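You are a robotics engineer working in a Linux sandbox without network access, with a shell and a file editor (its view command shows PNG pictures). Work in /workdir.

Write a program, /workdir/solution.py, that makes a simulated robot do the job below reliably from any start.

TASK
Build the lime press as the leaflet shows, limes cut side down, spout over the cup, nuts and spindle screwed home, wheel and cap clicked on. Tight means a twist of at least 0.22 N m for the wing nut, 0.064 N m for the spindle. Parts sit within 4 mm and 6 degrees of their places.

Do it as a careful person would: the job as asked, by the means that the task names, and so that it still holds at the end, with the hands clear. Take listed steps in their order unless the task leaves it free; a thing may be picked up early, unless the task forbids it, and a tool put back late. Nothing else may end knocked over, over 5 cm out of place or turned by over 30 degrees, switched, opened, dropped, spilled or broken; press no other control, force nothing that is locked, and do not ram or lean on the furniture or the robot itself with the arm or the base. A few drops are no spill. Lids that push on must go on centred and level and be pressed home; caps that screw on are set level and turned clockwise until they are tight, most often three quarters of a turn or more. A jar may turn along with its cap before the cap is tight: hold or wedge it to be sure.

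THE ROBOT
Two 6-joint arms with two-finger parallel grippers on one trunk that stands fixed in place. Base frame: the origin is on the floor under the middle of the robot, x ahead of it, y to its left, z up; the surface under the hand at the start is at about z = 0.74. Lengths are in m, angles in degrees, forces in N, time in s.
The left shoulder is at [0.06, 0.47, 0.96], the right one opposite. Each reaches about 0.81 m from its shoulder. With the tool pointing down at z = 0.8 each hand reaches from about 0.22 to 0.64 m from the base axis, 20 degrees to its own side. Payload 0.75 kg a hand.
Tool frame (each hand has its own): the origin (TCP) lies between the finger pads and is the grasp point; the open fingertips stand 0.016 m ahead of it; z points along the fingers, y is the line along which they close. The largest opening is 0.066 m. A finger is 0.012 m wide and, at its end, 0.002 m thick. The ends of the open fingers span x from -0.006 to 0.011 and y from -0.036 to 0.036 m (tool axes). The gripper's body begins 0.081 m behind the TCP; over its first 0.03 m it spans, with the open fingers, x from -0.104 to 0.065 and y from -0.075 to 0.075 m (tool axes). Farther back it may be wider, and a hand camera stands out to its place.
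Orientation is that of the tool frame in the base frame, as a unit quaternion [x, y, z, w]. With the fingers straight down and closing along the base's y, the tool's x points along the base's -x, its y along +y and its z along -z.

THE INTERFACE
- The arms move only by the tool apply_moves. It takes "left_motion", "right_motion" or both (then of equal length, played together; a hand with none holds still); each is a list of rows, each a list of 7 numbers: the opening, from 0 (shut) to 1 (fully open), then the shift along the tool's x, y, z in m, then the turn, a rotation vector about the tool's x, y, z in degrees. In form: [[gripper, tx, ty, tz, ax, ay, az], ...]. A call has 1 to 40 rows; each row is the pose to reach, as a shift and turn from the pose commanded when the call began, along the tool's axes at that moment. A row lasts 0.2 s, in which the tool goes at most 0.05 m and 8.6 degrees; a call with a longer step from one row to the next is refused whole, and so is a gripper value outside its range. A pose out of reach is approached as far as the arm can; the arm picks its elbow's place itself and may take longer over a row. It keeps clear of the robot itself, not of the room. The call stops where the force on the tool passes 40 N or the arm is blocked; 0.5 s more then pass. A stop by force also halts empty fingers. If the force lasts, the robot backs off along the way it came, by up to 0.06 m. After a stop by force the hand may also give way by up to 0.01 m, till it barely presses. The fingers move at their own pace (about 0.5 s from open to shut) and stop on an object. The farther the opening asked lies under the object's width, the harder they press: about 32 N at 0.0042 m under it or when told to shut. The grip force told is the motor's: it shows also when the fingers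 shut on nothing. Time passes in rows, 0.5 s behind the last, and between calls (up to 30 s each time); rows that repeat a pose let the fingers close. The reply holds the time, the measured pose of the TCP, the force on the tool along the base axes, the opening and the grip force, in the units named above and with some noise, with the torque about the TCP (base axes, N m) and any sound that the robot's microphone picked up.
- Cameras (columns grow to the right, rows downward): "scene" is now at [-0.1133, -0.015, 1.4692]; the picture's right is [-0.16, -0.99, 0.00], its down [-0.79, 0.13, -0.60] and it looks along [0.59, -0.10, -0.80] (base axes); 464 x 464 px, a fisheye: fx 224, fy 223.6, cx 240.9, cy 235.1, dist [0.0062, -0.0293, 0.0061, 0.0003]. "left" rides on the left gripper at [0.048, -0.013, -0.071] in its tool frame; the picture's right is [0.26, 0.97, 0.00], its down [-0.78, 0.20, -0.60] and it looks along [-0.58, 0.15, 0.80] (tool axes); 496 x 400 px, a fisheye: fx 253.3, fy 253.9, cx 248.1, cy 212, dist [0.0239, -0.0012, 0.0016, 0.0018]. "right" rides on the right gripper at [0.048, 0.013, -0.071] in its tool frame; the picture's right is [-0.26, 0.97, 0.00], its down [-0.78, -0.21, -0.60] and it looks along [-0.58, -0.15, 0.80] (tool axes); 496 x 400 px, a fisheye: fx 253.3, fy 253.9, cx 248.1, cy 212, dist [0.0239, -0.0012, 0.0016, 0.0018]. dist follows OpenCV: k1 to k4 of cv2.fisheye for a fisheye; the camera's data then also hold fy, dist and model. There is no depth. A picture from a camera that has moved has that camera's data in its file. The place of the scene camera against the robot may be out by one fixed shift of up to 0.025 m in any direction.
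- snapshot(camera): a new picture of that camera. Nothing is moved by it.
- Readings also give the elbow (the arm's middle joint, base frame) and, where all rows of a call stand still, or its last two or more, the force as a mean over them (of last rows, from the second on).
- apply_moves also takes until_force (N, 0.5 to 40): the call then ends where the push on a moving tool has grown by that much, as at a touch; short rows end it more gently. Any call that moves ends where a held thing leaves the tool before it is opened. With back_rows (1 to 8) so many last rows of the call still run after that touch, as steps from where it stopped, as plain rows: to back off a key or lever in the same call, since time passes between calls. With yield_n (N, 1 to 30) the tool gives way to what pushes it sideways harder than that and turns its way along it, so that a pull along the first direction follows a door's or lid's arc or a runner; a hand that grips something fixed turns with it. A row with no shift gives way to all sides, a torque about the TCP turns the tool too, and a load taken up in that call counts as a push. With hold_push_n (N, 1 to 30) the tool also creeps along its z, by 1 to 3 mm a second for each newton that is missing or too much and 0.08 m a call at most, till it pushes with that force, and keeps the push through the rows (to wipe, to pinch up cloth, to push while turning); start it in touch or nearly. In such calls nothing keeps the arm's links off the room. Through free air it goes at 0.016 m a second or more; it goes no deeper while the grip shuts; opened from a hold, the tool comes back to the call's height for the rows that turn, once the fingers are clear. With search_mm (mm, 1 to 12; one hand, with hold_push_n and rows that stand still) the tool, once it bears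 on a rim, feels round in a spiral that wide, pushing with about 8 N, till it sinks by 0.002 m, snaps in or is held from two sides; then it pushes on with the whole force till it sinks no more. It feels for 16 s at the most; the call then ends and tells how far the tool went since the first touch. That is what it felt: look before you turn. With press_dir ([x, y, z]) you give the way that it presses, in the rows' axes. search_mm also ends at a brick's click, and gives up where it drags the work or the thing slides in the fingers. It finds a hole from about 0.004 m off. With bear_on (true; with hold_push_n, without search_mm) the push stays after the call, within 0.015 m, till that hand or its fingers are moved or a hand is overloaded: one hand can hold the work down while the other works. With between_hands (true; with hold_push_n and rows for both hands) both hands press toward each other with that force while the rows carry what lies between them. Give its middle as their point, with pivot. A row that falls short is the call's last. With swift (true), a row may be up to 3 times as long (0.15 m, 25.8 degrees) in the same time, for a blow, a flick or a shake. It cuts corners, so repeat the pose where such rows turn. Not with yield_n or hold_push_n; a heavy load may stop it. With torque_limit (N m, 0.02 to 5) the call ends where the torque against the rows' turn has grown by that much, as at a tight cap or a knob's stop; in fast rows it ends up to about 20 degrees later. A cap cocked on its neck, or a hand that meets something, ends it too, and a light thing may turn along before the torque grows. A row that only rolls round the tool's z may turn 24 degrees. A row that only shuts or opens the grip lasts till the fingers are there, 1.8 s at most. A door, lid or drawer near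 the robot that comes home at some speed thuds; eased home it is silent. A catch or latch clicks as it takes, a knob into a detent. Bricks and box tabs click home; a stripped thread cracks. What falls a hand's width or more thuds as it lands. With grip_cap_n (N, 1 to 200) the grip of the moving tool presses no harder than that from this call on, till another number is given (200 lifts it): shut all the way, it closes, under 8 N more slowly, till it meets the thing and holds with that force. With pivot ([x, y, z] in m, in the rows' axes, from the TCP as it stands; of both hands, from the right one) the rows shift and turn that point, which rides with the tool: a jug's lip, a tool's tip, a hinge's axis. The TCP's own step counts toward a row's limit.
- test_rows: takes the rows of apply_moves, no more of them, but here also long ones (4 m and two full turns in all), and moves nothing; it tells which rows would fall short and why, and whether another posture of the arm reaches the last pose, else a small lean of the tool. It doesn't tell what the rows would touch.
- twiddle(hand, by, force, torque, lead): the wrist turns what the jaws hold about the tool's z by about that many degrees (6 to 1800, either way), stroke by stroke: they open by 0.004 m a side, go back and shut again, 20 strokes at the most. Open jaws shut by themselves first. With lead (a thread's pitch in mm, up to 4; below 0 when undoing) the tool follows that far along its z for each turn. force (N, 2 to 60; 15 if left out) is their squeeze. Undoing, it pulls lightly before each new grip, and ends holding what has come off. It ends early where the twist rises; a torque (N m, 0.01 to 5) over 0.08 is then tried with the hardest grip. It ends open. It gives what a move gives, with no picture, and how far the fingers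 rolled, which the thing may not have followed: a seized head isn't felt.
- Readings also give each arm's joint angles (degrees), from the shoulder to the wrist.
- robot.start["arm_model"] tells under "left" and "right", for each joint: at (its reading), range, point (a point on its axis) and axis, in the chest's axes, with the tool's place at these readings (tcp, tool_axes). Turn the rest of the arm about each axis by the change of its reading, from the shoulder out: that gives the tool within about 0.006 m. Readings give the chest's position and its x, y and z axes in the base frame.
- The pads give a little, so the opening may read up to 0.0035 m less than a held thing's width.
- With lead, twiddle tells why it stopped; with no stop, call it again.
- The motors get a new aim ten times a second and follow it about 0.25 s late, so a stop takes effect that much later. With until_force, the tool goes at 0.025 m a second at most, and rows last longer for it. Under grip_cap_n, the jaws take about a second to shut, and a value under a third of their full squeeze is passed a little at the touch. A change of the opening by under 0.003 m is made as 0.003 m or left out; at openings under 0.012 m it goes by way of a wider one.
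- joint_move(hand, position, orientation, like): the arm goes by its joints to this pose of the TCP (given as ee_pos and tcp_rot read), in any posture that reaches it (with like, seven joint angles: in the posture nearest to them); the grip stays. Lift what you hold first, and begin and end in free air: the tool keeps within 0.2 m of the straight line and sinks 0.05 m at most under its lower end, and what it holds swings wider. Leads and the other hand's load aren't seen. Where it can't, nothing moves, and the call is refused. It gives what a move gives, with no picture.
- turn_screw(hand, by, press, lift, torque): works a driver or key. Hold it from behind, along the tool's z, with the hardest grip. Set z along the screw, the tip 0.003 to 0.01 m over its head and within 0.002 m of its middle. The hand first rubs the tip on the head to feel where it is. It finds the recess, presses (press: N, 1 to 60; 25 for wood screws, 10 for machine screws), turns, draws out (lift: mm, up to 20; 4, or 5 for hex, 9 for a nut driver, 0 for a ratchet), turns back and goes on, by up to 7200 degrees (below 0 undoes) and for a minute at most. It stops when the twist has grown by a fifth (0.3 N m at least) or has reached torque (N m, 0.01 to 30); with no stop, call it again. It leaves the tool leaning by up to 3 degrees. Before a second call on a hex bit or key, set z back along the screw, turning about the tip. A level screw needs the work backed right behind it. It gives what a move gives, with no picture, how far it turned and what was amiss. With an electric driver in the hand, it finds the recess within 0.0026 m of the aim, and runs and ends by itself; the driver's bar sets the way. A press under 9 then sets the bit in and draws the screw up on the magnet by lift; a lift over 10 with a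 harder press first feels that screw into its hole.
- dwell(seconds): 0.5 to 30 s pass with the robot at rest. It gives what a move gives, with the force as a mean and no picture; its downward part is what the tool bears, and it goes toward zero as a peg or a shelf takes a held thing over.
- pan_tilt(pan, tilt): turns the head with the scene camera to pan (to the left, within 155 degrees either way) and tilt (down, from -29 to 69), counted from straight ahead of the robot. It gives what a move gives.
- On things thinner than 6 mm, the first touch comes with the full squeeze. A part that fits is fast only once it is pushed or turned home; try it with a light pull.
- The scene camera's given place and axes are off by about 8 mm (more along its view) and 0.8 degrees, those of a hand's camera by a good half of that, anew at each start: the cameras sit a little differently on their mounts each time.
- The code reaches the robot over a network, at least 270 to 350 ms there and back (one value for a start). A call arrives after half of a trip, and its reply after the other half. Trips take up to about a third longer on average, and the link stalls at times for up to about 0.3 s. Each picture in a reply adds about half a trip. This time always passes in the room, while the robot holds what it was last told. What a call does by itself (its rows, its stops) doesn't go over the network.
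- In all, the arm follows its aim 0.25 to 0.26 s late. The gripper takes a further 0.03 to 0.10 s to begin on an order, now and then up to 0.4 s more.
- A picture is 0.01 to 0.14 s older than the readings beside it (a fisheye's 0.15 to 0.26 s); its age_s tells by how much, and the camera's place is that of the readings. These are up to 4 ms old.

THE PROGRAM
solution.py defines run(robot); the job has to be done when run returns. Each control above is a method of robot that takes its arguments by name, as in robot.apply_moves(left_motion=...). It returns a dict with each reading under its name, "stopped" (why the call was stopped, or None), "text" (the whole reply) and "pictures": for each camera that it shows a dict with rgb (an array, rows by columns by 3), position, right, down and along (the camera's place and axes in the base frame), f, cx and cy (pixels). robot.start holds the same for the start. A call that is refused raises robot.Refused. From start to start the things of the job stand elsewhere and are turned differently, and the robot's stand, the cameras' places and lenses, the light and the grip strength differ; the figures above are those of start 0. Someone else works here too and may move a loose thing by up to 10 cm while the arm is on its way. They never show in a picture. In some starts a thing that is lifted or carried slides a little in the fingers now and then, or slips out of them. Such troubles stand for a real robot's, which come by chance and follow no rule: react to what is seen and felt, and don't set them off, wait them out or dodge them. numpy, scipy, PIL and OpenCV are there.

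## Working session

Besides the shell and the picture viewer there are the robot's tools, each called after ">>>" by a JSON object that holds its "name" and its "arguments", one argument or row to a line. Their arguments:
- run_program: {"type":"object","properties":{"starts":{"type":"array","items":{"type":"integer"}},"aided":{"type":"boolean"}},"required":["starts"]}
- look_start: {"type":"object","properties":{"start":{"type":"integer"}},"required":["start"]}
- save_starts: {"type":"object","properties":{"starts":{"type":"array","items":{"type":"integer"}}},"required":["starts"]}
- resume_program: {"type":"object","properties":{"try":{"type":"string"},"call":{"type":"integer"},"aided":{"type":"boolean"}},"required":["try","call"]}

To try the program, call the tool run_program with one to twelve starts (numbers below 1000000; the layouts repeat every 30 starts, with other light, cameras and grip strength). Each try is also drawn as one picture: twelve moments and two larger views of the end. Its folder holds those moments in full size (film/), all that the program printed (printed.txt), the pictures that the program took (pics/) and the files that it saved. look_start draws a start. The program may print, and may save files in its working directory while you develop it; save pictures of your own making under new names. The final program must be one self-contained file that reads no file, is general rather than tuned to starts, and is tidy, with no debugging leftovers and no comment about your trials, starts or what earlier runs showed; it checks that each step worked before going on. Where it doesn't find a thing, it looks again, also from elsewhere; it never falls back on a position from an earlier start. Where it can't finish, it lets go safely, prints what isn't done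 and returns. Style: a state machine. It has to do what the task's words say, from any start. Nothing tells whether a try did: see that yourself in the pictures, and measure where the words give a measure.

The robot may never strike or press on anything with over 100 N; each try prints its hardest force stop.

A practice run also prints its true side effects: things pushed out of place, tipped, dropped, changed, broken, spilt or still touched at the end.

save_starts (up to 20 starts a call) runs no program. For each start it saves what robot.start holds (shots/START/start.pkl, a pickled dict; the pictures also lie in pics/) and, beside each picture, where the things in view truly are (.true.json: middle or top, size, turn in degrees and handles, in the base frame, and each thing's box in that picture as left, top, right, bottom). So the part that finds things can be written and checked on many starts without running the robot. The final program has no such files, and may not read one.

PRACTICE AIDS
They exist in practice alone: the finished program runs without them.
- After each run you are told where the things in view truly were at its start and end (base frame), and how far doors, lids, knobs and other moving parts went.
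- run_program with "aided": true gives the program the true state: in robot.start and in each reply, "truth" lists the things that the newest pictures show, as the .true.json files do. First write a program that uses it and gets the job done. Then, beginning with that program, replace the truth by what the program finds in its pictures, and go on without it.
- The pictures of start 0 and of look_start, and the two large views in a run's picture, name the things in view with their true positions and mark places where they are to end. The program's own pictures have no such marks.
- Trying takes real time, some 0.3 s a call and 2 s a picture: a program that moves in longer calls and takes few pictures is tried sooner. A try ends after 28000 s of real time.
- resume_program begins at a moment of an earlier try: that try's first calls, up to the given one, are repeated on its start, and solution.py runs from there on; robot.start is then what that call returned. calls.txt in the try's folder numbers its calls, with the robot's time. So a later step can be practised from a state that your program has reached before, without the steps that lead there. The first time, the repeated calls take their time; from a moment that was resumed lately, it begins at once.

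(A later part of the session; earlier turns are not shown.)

>>> {"name": "run_program", "arguments": {
  "starts": [1,2,3,4,5,6,7,8,9,10,11,12]
}}

```text
start 1: the program ran to its end; ended at 78 s after 38 calls; force stops 0; side effects: none; picture: runs/011_start1/film.png
truly, at the start (base frame, m): screw press base middle [0.436, -0.009, 0.837], turned -94.0 degrees; juice cup middle [0.253, -0.038, 0.76], turned -22.0 degrees; pip strainer middle [0.268, 0.084, 0.751], turned -160.0 degrees; juice pan middle [0.481, 0.216, 0.754], turned -91.0 degrees; slotted press ring middle [0.632, 0.4, 0.765], turned -65.0 degrees; brass sieve middle [0.393, 0.457, 0.752], turned 61.0 degrees; lime half middle [0.29, -0.527, 0.753], turned -19.0 degrees; lime half middle [0.244, -0.332, 0.757], turned 13.0 degrees; lime half middle [0.404, -0.497, 0.753], turned 62.0 degrees; press plate middle [0.291, 0.249, 0.759], turned -120.0 degrees; crossbar middle [0.384, -0.291, 0.75], turned -83.0 degrees; brass sleeve middle [0.584, -0.033, 0.765], turned 145.0 degrees; washer middle [0.497, -0.32, 0.757], turned -90.0 degrees; brass sleeve middle [0.576, -0.237, 0.773], turned -76.0 degrees; washer middle [0.497, -0.36, 0.757], turned -90.0 degrees; wing nut middle [0.444, -0.332, 0.748], turned -83.0 degrees
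truly, at the end (base frame, m): screw press base middle [0.436, -0.009, 0.837], turned -94.0 degrees; juice cup middle [0.253, -0.038, 0.76], turned -22.0 degrees; pip strainer middle [0.268, 0.084, 0.751], turned -160.0 degrees; juice pan middle [0.481, 0.216, 0.754], turned -91.0 degrees; slotted press ring middle [0.632, 0.4, 0.765], turned -65.0 degrees; brass sieve middle [0.393, 0.457, 0.752], turned 61.0 degrees; lime half middle [0.29, -0.527, 0.753], turned -19.0 degrees; lime half middle [0.244, -0.332, 0.757], turned 13.0 degrees; lime half middle [0.404, -0.497, 0.753], turned 62.0 degrees; press plate middle [0.291, 0.249, 0.759], turned -120.0 degrees; crossbar middle [0.384, -0.291, 0.75], turned -83.0 degrees; brass sleeve middle [0.584, -0.033, 0.765], turned 145.0 degrees; washer middle [0.497, -0.32, 0.757], turned -90.0 degrees; brass sleeve middle [0.576, -0.237, 0.773], turned -76.0 degrees; washer middle [0.497, -0.36, 0.757], turned -90.0 degrees; wing nut middle [0.444, -0.332, 0.748], turned -83.0 degrees

start 2: the program ran to its end; ended at 79 s after 38 calls; force stops 0; side effects: none; picture: runs/011_start2/film.png
truly, at the start (base frame, m): screw press base middle [0.52, 0.08, 0.837], turned -86.0 degrees; juice cup middle [0.308, 0.012, 0.76], turned -81.0 degrees; pip strainer middle [0.338, 0.208, 0.751], turned 26.0 degrees; juice pan middle [0.564, 0.305, 0.754], turned -91.0 degrees; slotted press ring middle [0.683, 0.475, 0.765], turned -68.0 degrees; brass sieve middle [0.427, 0.514, 0.752], turned 55.0 degrees; lime half middle [0.372, -0.39, 0.753], turned 163.0 degrees; lime half middle [0.387, -0.184, 0.761], turned -140.0 degrees; lime half middle [0.292, -0.324, 0.753], turned -98.0 degrees;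 press plate middle [0.382, 0.352, 0.759], turned -82.0 degrees; crossbar middle [0.48, -0.326, 0.75], turned 91.0 degrees; brass sleeve middle [0.464, -0.097, 0.765], turned -164.0 degrees; washer middle [0.547, -0.22, 0.757], turned -90.0 degrees; brass sleeve middle [0.613, -0.241, 0.773], turned -54.0 degrees; washer middle [0.547, -0.26, 0.757], turned -90.0 degrees; wing nut middle [0.342, -0.074, 0.748], turned 80.0 degrees
truly, at the end (base frame, m): screw press base middle [0.52, 0.08, 0.837], turned -86.0 degrees; juice cup middle [0.308, 0.012, 0.76], turned -81.0 degrees; pip strainer middle [0.338, 0.208, 0.751], turned 26.0 degrees; juice pan middle [0.564, 0.305, 0.754], turned -91.0 degrees; slotted press ring middle [0.683, 0.475, 0.765], turned -68.0 degrees; brass sieve middle [0.427, 0.514, 0.752], turned 55.0 degrees; lime half middle [0.372, -0.39, 0.753], turned 163.0 degrees; lime half middle [0.387, -0.184, 0.761], turned -140.0 degrees; lime half middle [0.292, -0.324, 0.753], turned -98.0 degrees; press plate middle [0.382, 0.352, 0.759], turned -82.0 degrees; crossbar middle [0.48, -0.326, 0.75], turned 91.0 degrees; brass sleeve middle [0.464, -0.097, 0.765], turned -164.0 degrees; washer middle [0.547, -0.22, 0.757], turned -90.0 degrees; brass sleeve middle [0.613, -0.241, 0.773], turned -54.0 degrees; washer middle [0.547, -0.26, 0.757], turned -90.0 degrees; wing nut middle [0.342, -0.074, 0.748], turned 80.0 degrees

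start 3: the program ran to its end; ended at 81 s after 38 calls; force stops 0; side effects: none; picture: runs/011_start3/film.png
truly, at the start (base frame, m): screw press base middle [0.433, 0.09, 0.837], turned -90.0 degrees; juice cup middle [0.267, 0.031, 0.76], turned -37.0 degrees; pip strainer middle [0.271, 0.151, 0.751], turned -86.0 degrees; juice pan middle [0.472, 0.307, 0.754], turned -92.0 degrees; slotted press ring middle [0.602, 0.496, 0.765], turned -15.0 degrees; brass sieve middle [0.362, 0.529, 0.752], turned 136.0 degrees; lime half middle [0.295, -0.094, 0.757], turned -33.0 degrees; lime half middle [0.344, -0.395, 0.753], turned 75.0 degrees; lime half middle [0.332, -0.259, 0.761], turned 95.0 degrees; press plate middle [0.307, 0.334, 0.759], turned -89.0 degrees; crossbar middle [0.411, -0.201, 0.75], turned -82.0 degrees; brass sleeve middle [0.571, 0.024, 0.765], turned -79.0 degrees; washer middle [0.497, -0.22, 0.757], turned -90.0 degrees; brass sleeve middle [0.662, -0.344, 0.765], turned 119.0 degrees; washer middle [0.497, -0.26, 0.757], turned -90.0 degrees; wing nut middle [0.68, -0.126, 0.748], turned 112.0 degrees
truly, at the end (base frame, m): screw press base middle [0.433, 0.09, 0.837], turned -90.0 degrees; juice cup middle [0.267, 0.031, 0.76], turned -37.0 degrees; pip strainer middle [0.271, 0.151, 0.751], turned -86.0 degrees; juice pan middle [0.472, 0.307, 0.754], turned -92.0 degrees; slotted press ring middle [0.602, 0.496, 0.765], turned -15.0 degrees; brass sieve middle [0.362, 0.529, 0.752], turned 136.0 degrees; lime half middle [0.295, -0.094, 0.757], turned -33.0 degrees; lime half middle [0.344, -0.395, 0.753], turned 75.0 degrees; lime half middle [0.332, -0.259, 0.761], turned 95.0 degrees; press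 plate middle [0.307, 0.334, 0.759], turned -89.0 degrees; crossbar middle [0.411, -0.201, 0.75], turned -82.0 degrees; brass sleeve middle [0.571, 0.024, 0.765], turned -79.0 degrees; washer middle [0.497, -0.22, 0.757], turned -90.0 degrees; brass sleeve middle [0.662, -0.344, 0.765], turned 119.0 degrees; washer middle [0.497, -0.26, 0.757], turned -90.0 degrees; wing nut middle [0.68, -0.126, 0.748], turned 112.0 degrees

start 4: the program ran to its end; ended at 77 s after 38 calls; force stops 0; side effects: none; picture: runs/011_start4/film.png
truly, at the start (base frame, m): screw press base middle [0.478, -0.067, 0.837], turned 2.0 degrees; juice cup middle [0.39, -0.237, 0.76], turned -125.0 degrees; pip strainer middle [0.363, 0.095, 0.751], turned 96.0 degrees; juice pan middle [0.533, 0.16, 0.754], turned -98.0 degrees; slotted press ring middle [0.557, 0.347, 0.765], turned -176.0 degrees; brass sieve middle [0.393, 0.39, 0.752], turned -139.0 degrees; lime half middle [0.361, -0.573, 0.753], turned -97.0 degrees; lime half middle [0.531, -0.572, 0.753], turned -114.0 degrees; press plate middle [0.36, 0.202, 0.759], turned -90.0 degrees; crossbar middle [0.485, -0.319, 0.75], turned -88.0 degrees; brass sleeve middle [0.43, -0.37, 0.765], turned 11.0 degrees; washer middle [0.547, -0.37, 0.757], turned -90.0 degrees; brass sleeve middle [0.637, -0.147, 0.765], turned -173.0 degrees; washer middle [0.547, -0.41, 0.757], turned -90.0 degrees; wing nut middle [0.447, -0.47, 0.748], turned 179.0 degrees; wing nut middle [0.304, -0.207, 0.748], turned 142.0 degrees
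truly, at the end (base frame, m): screw press base middle [0.478, -0.067, 0.837], turned 2.0 degrees; juice cup middle [0.39, -0.237, 0.76], turned -125.0 degrees; pip strainer middle [0.363, 0.095, 0.751], turned 96.0 degrees; juice pan middle [0.533, 0.16, 0.754], turned -98.0 degrees; slotted press ring middle [0.557, 0.347, 0.765], turned -176.0 degrees; brass sieve middle [0.393, 0.39, 0.752], turned -139.0 degrees; lime half middle [0.361, -0.573, 0.753], turned -97.0 degrees; lime half middle [0.662, -0.565, 0.753], turned 40.0 degrees; lime half middle [0.531, -0.572, 0.753], turned -114.0 degrees; press plate middle [0.36, 0.202, 0.759], turned -90.0 degrees; crossbar middle [0.485, -0.319, 0.75], turned -88.0 degrees; brass sleeve middle [0.43, -0.37, 0.765], turned 11.0 degrees; washer middle [0.547, -0.37, 0.757], turned -90.0 degrees; brass sleeve middle [0.637, -0.147, 0.765], turned -173.0 degrees; washer middle [0.547, -0.41, 0.757], turned -90.0 degrees; wing nut middle [0.447, -0.47, 0.748], turned 179.0 degrees

start 5: the program ran to its end; ended at 76 s after 38 calls; force stops 0; side effects: none; picture: runs/011_start5/film.png
truly, at the start (base frame, m): screw press base middle [0.466, -0.014, 0.837], turned -95.0 degrees; juice cup middle [0.275, -0.081, 0.76], turned -150.0 degrees; pip strainer middle [0.266, 0.124, 0.751], turned 91.0 degrees; juice pan middle [0.475, 0.205, 0.754], turned -91.0 degrees; slotted press ring middle [0.482, 0.412, 0.765], turned 57.0 degrees; brass sieve middle [0.308, 0.411, 0.752], turned 53.0 degrees; lime half middle [0.263, 0.001, 0.753], turned 49.0 degrees; lime half middle [0.242, -0.444, 0.753], turned 110.0 degrees; lime half middle [0.291, -0.268, 0.761], turned -83.0 degrees; press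 plate middle [0.31, 0.252, 0.759], turned -90.0 degrees; crossbar middle [0.436, -0.282, 0.75], turned -90.0 degrees; brass sleeve middle [0.624, -0.476, 0.765], turned 77.0 degrees; washer middle [0.5, -0.321, 0.757], turned -91.0 degrees; brass sleeve middle [0.32, -0.186, 0.765], turned 22.0 degrees; washer middle [0.499, -0.361, 0.757], turned -91.0 degrees; wing nut middle [0.574, -0.355, 0.756], turned -91.0 degrees
truly, at the end (base frame, m): screw press base middle [0.466, -0.014, 0.837], turned -95.0 degrees; juice cup middle [0.275, -0.081, 0.76], turned -150.0 degrees; pip strainer middle [0.266, 0.124, 0.751], turned 91.0 degrees; juice pan middle [0.475, 0.205, 0.754], turned -91.0 degrees; slotted press ring middle [0.482, 0.412, 0.765], turned 57.0 degrees; brass sieve middle [0.308, 0.411, 0.752], turned 53.0 degrees; lime half middle [0.263, 0.001, 0.753], turned 49.0 degrees; lime half middle [0.242, -0.444, 0.753], turned 110.0 degrees; lime half middle [0.291, -0.268, 0.761], turned -83.0 degrees; press plate middle [0.31, 0.252, 0.759], turned -90.0 degrees; crossbar middle [0.436, -0.282, 0.75], turned -90.0 degrees; brass sleeve middle [0.624, -0.476, 0.765], turned 77.0 degrees; washer middle [0.5, -0.321, 0.757], turned -91.0 degrees; brass sleeve middle [0.32, -0.186, 0.765], turned 22.0 degrees; washer middle [0.499, -0.361, 0.757], turned -91.0 degrees; wing nut middle [0.574, -0.355, 0.756], turned -91.0 degrees

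start 6: the program ran to its end; ended at 76 s after 38 calls; force stops 0; side effects: none; picture: runs/011_start6/film.png
truly, at the start (base frame, m): screw press base middle [0.433, -0.01, 0.837], turned -90.0 degrees; juice cup middle [0.342, -0.195, 0.76], turned -6.0 degrees; pip strainer middle [0.267, 0.1, 0.751], turned 129.0 degrees; juice pan middle [0.466, 0.21, 0.754], turned -97.0 degrees; slotted press ring middle [0.667, 0.378, 0.765], turned 55.0 degrees; brass sieve middle [0.378, 0.426, 0.752], turned -61.0 degrees; lime half middle [0.6, -0.055, 0.753], turned 77.0 degrees; lime half middle [0.359, -0.264, 0.758], turned -4.0 degrees; lime half middle [0.345, -0.386, 0.759], turned 14.0 degrees; press plate middle [0.287, 0.224, 0.759], turned -13.0 degrees; crossbar middle [0.421, -0.325, 0.75], turned 87.0 degrees; brass sleeve middle [0.587, 0.062, 0.765], turned 83.0 degrees; washer middle [0.497, -0.32, 0.757], turned -90.0 degrees; brass sleeve middle [0.369, -0.532, 0.765], turned 54.0 degrees; washer middle [0.497, -0.36, 0.757], turned -90.0 degrees; wing nut middle [0.621, -0.389, 0.748], turned 64.0 degrees
truly, at the end (base frame, m): screw press base middle [0.433, -0.01, 0.837], turned -90.0 degrees; juice cup middle [0.342, -0.195, 0.76], turned -6.0 degrees; pip strainer middle [0.267, 0.1, 0.751], turned 129.0 degrees; juice pan middle [0.466, 0.21, 0.754], turned -97.0 degrees; slotted press ring middle [0.667, 0.378, 0.765], turned 55.0 degrees; brass sieve middle [0.378, 0.426, 0.752], turned -61.0 degrees; lime half middle [0.6, -0.055, 0.753], turned 77.0 degrees; lime half middle [0.359, -0.264, 0.758], turned -4.0 degrees; lime half middle [0.345, -0.386, 0.759], turned 14.0 degrees; press plate middle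 [0.287, 0.224, 0.759], turned -13.0 degrees; crossbar middle [0.421, -0.325, 0.75], turned 87.0 degrees; brass sleeve middle [0.587, 0.062, 0.765], turned 83.0 degrees; washer middle [0.497, -0.32, 0.757], turned -90.0 degrees; brass sleeve middle [0.369, -0.532, 0.765], turned 54.0 degrees; washer middle [0.497, -0.36, 0.757], turned -90.0 degrees; wing nut middle [0.621, -0.389, 0.748], turned 64.0 degrees

start 7: the program ran to its end; ended at 78 s after 38 calls; force stops 0; side effects: none; picture: runs/011_start7/film.png
truly, at the start (base frame, m): screw press base middle [0.417, -0.012, 0.837], turned -86.0 degrees; juice cup middle [0.287, -0.199, 0.76], turned -75.0 degrees; pip strainer middle [0.245, 0.12, 0.751], turned 65.0 degrees; juice pan middle [0.513, 0.222, 0.754], turned -80.0 degrees; slotted press ring middle [0.712, 0.405, 0.765], turned -149.0 degrees; brass sieve middle [0.443, 0.45, 0.752], turned 45.0 degrees; lime half middle [0.257, -0.303, 0.761], turned -21.0 degrees; lime half middle [0.236, -0.111, 0.753], turned 172.0 degrees; lime half middle [0.282, -0.404, 0.761], turned -103.0 degrees; press plate middle [0.307, 0.256, 0.759], turned 1.0 degrees; crossbar middle [0.389, -0.297, 0.75], turned -91.0 degrees; brass sleeve middle [0.428, -0.17, 0.748], turned -87.0 degrees; washer middle [0.482, -0.316, 0.757], turned -93.0 degrees; brass sleeve middle [0.624, -0.19, 0.765], turned 10.0 degrees; washer middle [0.48, -0.356, 0.757], turned -93.0 degrees; wing nut middle [0.381, -0.494, 0.748], turned 171.0 degrees
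truly, at the end (base frame, m): screw press base middle [0.417, -0.012, 0.837], turned -86.0 degrees; juice cup middle [0.287, -0.199, 0.76], turned -75.0 degrees; pip strainer middle [0.245, 0.12, 0.751], turned 65.0 degrees; juice pan middle [0.513, 0.222, 0.754], turned -80.0 degrees; slotted press ring middle [0.712, 0.405, 0.765], turned -149.0 degrees; brass sieve middle [0.443, 0.45, 0.752], turned 45.0 degrees; lime half middle [0.257, -0.303, 0.761], turned -21.0 degrees; lime half middle [0.236, -0.111, 0.753], turned 172.0 degrees; lime half middle [0.282, -0.404, 0.761], turned -103.0 degrees; press plate middle [0.307, 0.256, 0.759], turned 1.0 degrees; crossbar middle [0.389, -0.297, 0.75], turned -91.0 degrees; brass sleeve middle [0.428, -0.17, 0.748], turned -87.0 degrees; washer middle [0.482, -0.316, 0.757], turned -93.0 degrees; brass sleeve middle [0.624, -0.19, 0.765], turned 10.0 degrees; washer middle [0.48, -0.356, 0.757], turned -93.0 degrees; wing nut middle [0.381, -0.494, 0.748], turned 171.0 degrees

start 8: the program ran to its end; ended at 77 s after 38 calls; force stops 0; side effects: none; picture: runs/011_start8/film.png
truly, at the start (base frame, m): screw press base middle [0.533, 0.09, 0.837], turned -90.0 degrees; juice cup middle [0.367, 0.007, 0.76], turned 115.0 degrees; pip strainer middle [0.378, 0.225, 0.751], turned -94.0 degrees; juice pan middle [0.58, 0.356, 0.754], turned -77.0 degrees; slotted press ring middle [0.689, 0.554, 0.765], turned -34.0 degrees; brass sieve middle [0.462, 0.545, 0.752], turned 175.0 degrees; lime half middle [0.379, -0.179, 0.759], turned 29.0 degrees; lime half middle [0.454, -0.296, 0.759], turned -18.0 degrees; lime half middle [0.36, -0.352, 0.761], turned -134.0 degrees; press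 plate middle [0.39, 0.334, 0.759], turned -81.0 degrees; crossbar middle [0.51, -0.428, 0.75], turned 180.0 degrees; brass sleeve middle [0.753, -0.372, 0.765], turned -130.0 degrees; washer middle [0.597, -0.22, 0.757], turned -90.0 degrees; brass sleeve middle [0.458, -0.069, 0.765], turned -157.0 degrees; washer middle [0.597, -0.26, 0.757], turned -90.0 degrees; wing nut middle [0.371, 0.158, 0.748], turned 114.0 degrees
truly, at the end (base frame, m): screw press base middle [0.533, 0.09, 0.837], turned -90.0 degrees; juice cup middle [0.367, 0.007, 0.76], turned 115.0 degrees; pip strainer middle [0.378, 0.225, 0.751], turned -94.0 degrees; juice pan middle [0.58, 0.356, 0.754], turned -77.0 degrees; slotted press ring middle [0.689, 0.554, 0.765], turned -34.0 degrees; brass sieve middle [0.462, 0.545, 0.752], turned 175.0 degrees; lime half middle [0.379, -0.179, 0.759], turned 29.0 degrees; lime half middle [0.454, -0.296, 0.759], turned -18.0 degrees; lime half middle [0.36, -0.352, 0.761], turned -134.0 degrees; press plate middle [0.39, 0.334, 0.759], turned -81.0 degrees; crossbar middle [0.51, -0.428, 0.75], turned 180.0 degrees; brass sleeve middle [0.753, -0.372, 0.765], turned -130.0 degrees; washer middle [0.597, -0.22, 0.757], turned -90.0 degrees; brass sleeve middle [0.458, -0.069, 0.765], turned -157.0 degrees; washer middle [0.597, -0.26, 0.757], turned -90.0 degrees; wing nut middle [0.371, 0.158, 0.748], turned 114.0 degrees

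start 9: the program ran to its end; ended at 78 s after 38 calls; force stops 0; side effects: none; picture: runs/011_start9/film.png
truly, at the start (base frame, m): screw press base middle [0.433, 0.04, 0.837], turned -90.0 degrees; juice cup middle [0.305, -0.127, 0.76], turned 175.0 degrees; pip strainer middle [0.274, 0.109, 0.751], turned 107.0 degrees; juice pan middle [0.539, 0.301, 0.754], turned 94.0 degrees; slotted press ring middle [0.52, 0.511, 0.765], turned 157.0 degrees; brass sieve middle [0.315, 0.459, 0.752], turned -64.0 degrees; lime half middle [0.331, -0.265, 0.761], turned 155.0 degrees; lime half middle [0.334, -0.402, 0.76], turned 4.0 degrees; lime half middle [0.269, -0.006, 0.753], turned 126.0 degrees; press plate middle [0.309, 0.289, 0.759], turned -168.0 degrees; crossbar middle [0.421, -0.214, 0.75], turned -91.0 degrees; brass sleeve middle [0.615, -0.12, 0.765], turned -63.0 degrees; washer middle [0.497, -0.27, 0.757], turned -90.0 degrees; brass sleeve middle [0.522, -0.438, 0.765], turned -127.0 degrees; washer middle [0.497, -0.31, 0.757], turned -90.0 degrees; wing nut middle [0.366, -0.183, 0.748], turned -176.0 degrees
truly, at the end (base frame, m): screw press base middle [0.433, 0.04, 0.837], turned -90.0 degrees; juice cup middle [0.305, -0.127, 0.76], turned 175.0 degrees; pip strainer middle [0.274, 0.109, 0.751], turned 107.0 degrees; juice pan middle [0.539, 0.301, 0.754], turned 94.0 degrees; slotted press ring middle [0.52, 0.511, 0.765], turned 157.0 degrees; brass sieve middle [0.315, 0.459, 0.752], turned -64.0 degrees; lime half middle [0.331, -0.265, 0.761], turned 155.0 degrees; lime half middle [0.334, -0.402, 0.76], turned 4.0 degrees; lime half middle [0.269, -0.006, 0.753], turned 126.0 degrees; press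 plate middle [0.309, 0.289, 0.759], turned -168.0 degrees; crossbar middle [0.421, -0.214, 0.75], turned -91.0 degrees; brass sleeve middle [0.615, -0.12, 0.765], turned -63.0 degrees; washer middle [0.497, -0.27, 0.757], turned -90.0 degrees; brass sleeve middle [0.522, -0.438, 0.765], turned -127.0 degrees; washer middle [0.497, -0.31, 0.757], turned -90.0 degrees; wing nut middle [0.366, -0.183, 0.748], turned -176.0 degrees

start 10: the program ran to its end; ended at 76 s after 38 calls; force stops 0; side effects: none; picture: runs/011_start10/film.png
truly, at the start (base frame, m): screw press base middle [0.439, 0.15, 0.837], turned -95.0 degrees; juice cup middle [0.264, 0.207, 0.76], turned 66.0 degrees; pip strainer middle [0.243, 0.314, 0.751], turned -83.0 degrees; juice pan middle [0.537, 0.39, 0.754], turned -90.0 degrees; slotted press ring middle [0.525, 0.552, 0.765], turned -3.0 degrees; brass sieve middle [0.313, 0.57, 0.752], turned -20.0 degrees; lime half middle [0.336, -0.074, 0.758], turned -42.0 degrees; lime half middle [0.231, -0.265, 0.753], turned -54.0 degrees; lime half middle [0.546, -0.343, 0.753], turned -147.0 degrees; press plate middle [0.365, 0.405, 0.759], turned -103.0 degrees; crossbar middle [0.41, -0.125, 0.75], turned -90.0 degrees; brass sleeve middle [0.315, -0.219, 0.773], turned -34.0 degrees; washer middle [0.514, -0.156, 0.757], turned -89.0 degrees; brass sleeve middle [0.453, -0.118, 0.765], turned 77.0 degrees; washer middle [0.514, -0.196, 0.757], turned -89.0 degrees; wing nut middle [0.594, -0.002, 0.756], turned 75.0 degrees
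truly, at the end (base frame, m): screw press base middle [0.439, 0.15, 0.837], turned -95.0 degrees; juice cup middle [0.264, 0.207, 0.76], turned 66.0 degrees; pip strainer middle [0.243, 0.314, 0.751], turned -83.0 degrees; juice pan middle [0.537, 0.39, 0.754], turned -90.0 degrees; slotted press ring middle [0.525, 0.552, 0.765], turned -3.0 degrees; brass sieve middle [0.313, 0.57, 0.752], turned -20.0 degrees; lime half middle [0.336, -0.074, 0.758], turned -42.0 degrees; lime half middle [0.231, -0.265, 0.753], turned -54.0 degrees; lime half middle [0.546, -0.343, 0.753], turned -147.0 degrees; press plate middle [0.365, 0.405, 0.759], turned -103.0 degrees; crossbar middle [0.41, -0.125, 0.75], turned -90.0 degrees; brass sleeve middle [0.315, -0.219, 0.773], turned -34.0 degrees; washer middle [0.514, -0.156, 0.757], turned -89.0 degrees; brass sleeve middle [0.453, -0.118, 0.765], turned 77.0 degrees; washer middle [0.514, -0.196, 0.757], turned -89.0 degrees; wing nut middle [0.594, -0.002, 0.756], turned 75.0 degrees

start 11: the program ran to its end; ended at 76 s after 38 calls; force stops 0; side effects: none; picture: runs/011_start11/film.png
truly, at the start (base frame, m): screw press base middle [0.412, 0.001, 0.837], turned -91.0 degrees; juice cup middle [0.325, -0.178, 0.76], turned 66.0 degrees; pip strainer middle [0.251, 0.12, 0.751], turned 172.0 degrees; juice pan middle [0.499, 0.215, 0.754], turned -95.0 degrees; slotted press ring middle [0.536, 0.496, 0.765], turned -106.0 degrees; brass sieve middle [0.39, 0.503, 0.752], turned -176.0 degrees; lime half middle [0.258, 0.04, 0.753], turned -175.0 degrees; lime half middle [0.253, -0.102, 0.753], turned 91.0 degrees; lime half middle [0.364, -0.492, 0.753], turned 77.0 degrees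; press plate middle [0.307, 0.302, 0.759], turned 53.0 degrees; crossbar middle [0.432, -0.241, 0.75], turned -91.0 degrees; brass sleeve middle [0.726, -0.233, 0.765], turned 94.0 degrees; washer middle [0.497, -0.32, 0.757], turned -90.0 degrees; brass sleeve middle [0.426, -0.485, 0.765], turned -13.0 degrees; washer middle [0.497, -0.36, 0.757], turned -90.0 degrees; wing nut middle [0.382, -0.414, 0.748], turned -165.0 degrees
truly, at the end (base frame, m): screw press base middle [0.412, 0.001, 0.837], turned -91.0 degrees; juice cup middle [0.325, -0.178, 0.76], turned 66.0 degrees; pip strainer middle [0.251, 0.12, 0.751], turned 172.0 degrees; juice pan middle [0.499, 0.215, 0.754], turned -95.0 degrees; slotted press ring middle [0.536, 0.496, 0.765], turned -106.0 degrees; brass sieve middle [0.39, 0.503, 0.752], turned -176.0 degrees; lime half middle [0.258, 0.04, 0.753], turned -175.0 degrees; lime half middle [0.253, -0.102, 0.753], turned 91.0 degrees; lime half middle [0.364, -0.492, 0.753], turned 77.0 degrees; press plate middle [0.307, 0.302, 0.759], turned 53.0 degrees; crossbar middle [0.432, -0.241, 0.75], turned -91.0 degrees; brass sleeve middle [0.726, -0.233, 0.765], turned 94.0 degrees; washer middle [0.497, -0.32, 0.757], turned -90.0 degrees; brass sleeve middle [0.426, -0.485, 0.765], turned -13.0 degrees; washer middle [0.497, -0.36, 0.757], turned -90.0 degrees; wing nut middle [0.382, -0.414, 0.748], turned -165.0 degrees

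start 12: the program ran to its end; ended at 77 s after 38 calls; force stops 0; side effects: none; picture: runs/011_start12/film.png
truly, at the start (base frame, m): screw press base middle [0.376, -0.01, 0.837], turned -178.0 degrees; juice cup middle [0.28, -0.179, 0.76], turned -26.0 degrees; pip strainer middle [0.301, 0.147, 0.751], turned -90.0 degrees; juice pan middle [0.481, 0.227, 0.754], turned -91.0 degrees; slotted press ring middle [0.649, 0.407, 0.765], turned 5.0 degrees; brass sieve middle [0.481, 0.461, 0.752], turned -10.0 degrees; lime half middle [0.353, -0.294, 0.761], turned 52.0 degrees; lime half middle [0.263, -0.487, 0.753], turned 147.0 degrees; lime half middle [0.31, -0.37, 0.761], turned -7.0 degrees; press plate middle [0.293, 0.252, 0.759], turned -96.0 degrees; crossbar middle [0.416, -0.308, 0.75], turned -90.0 degrees; brass sleeve middle [0.46, -0.511, 0.765], turned -70.0 degrees; washer middle [0.497, -0.32, 0.757], turned -90.0 degrees; brass sleeve middle [0.509, -0.218, 0.773], turned -80.0 degrees; washer middle [0.497, -0.36, 0.757], turned -90.0 degrees; wing nut middle [0.603, -0.319, 0.748], turned -177.0 degrees
truly, at the end (base frame, m): screw press base middle [0.376, -0.01, 0.837], turned -178.0 degrees; juice cup middle [0.28, -0.179, 0.76], turned -26.0 degrees; pip strainer middle [0.301, 0.147, 0.751], turned -90.0 degrees; juice pan middle [0.481, 0.227, 0.754], turned -91.0 degrees; slotted press ring middle [0.649, 0.407, 0.765], turned 5.0 degrees; brass sieve middle [0.481, 0.461, 0.752], turned -10.0 degrees; lime half middle [0.353, -0.294, 0.761], turned 52.0 degrees; lime half middle [0.263, -0.487, 0.753], turned 147.0 degrees; lime half middle [0.31, -0.37, 0.761], turned -7.0 degrees; press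 plate middle [0.293, 0.252, 0.759], turned -96.0 degrees; crossbar middle [0.416, -0.308, 0.75], turned -90.0 degrees; brass sleeve middle [0.46, -0.511, 0.765], turned -70.0 degrees; brass sleeve middle [0.509, -0.218, 0.773], turned -80.0 degrees; washer middle [0.497, -0.36, 0.757], turned -90.0 degrees; wing nut middle [0.603, -0.319, 0.748], turned -177.0 degrees; wing nut middle [0.234, -0.267, 0.748], turned -27.0 degrees
```

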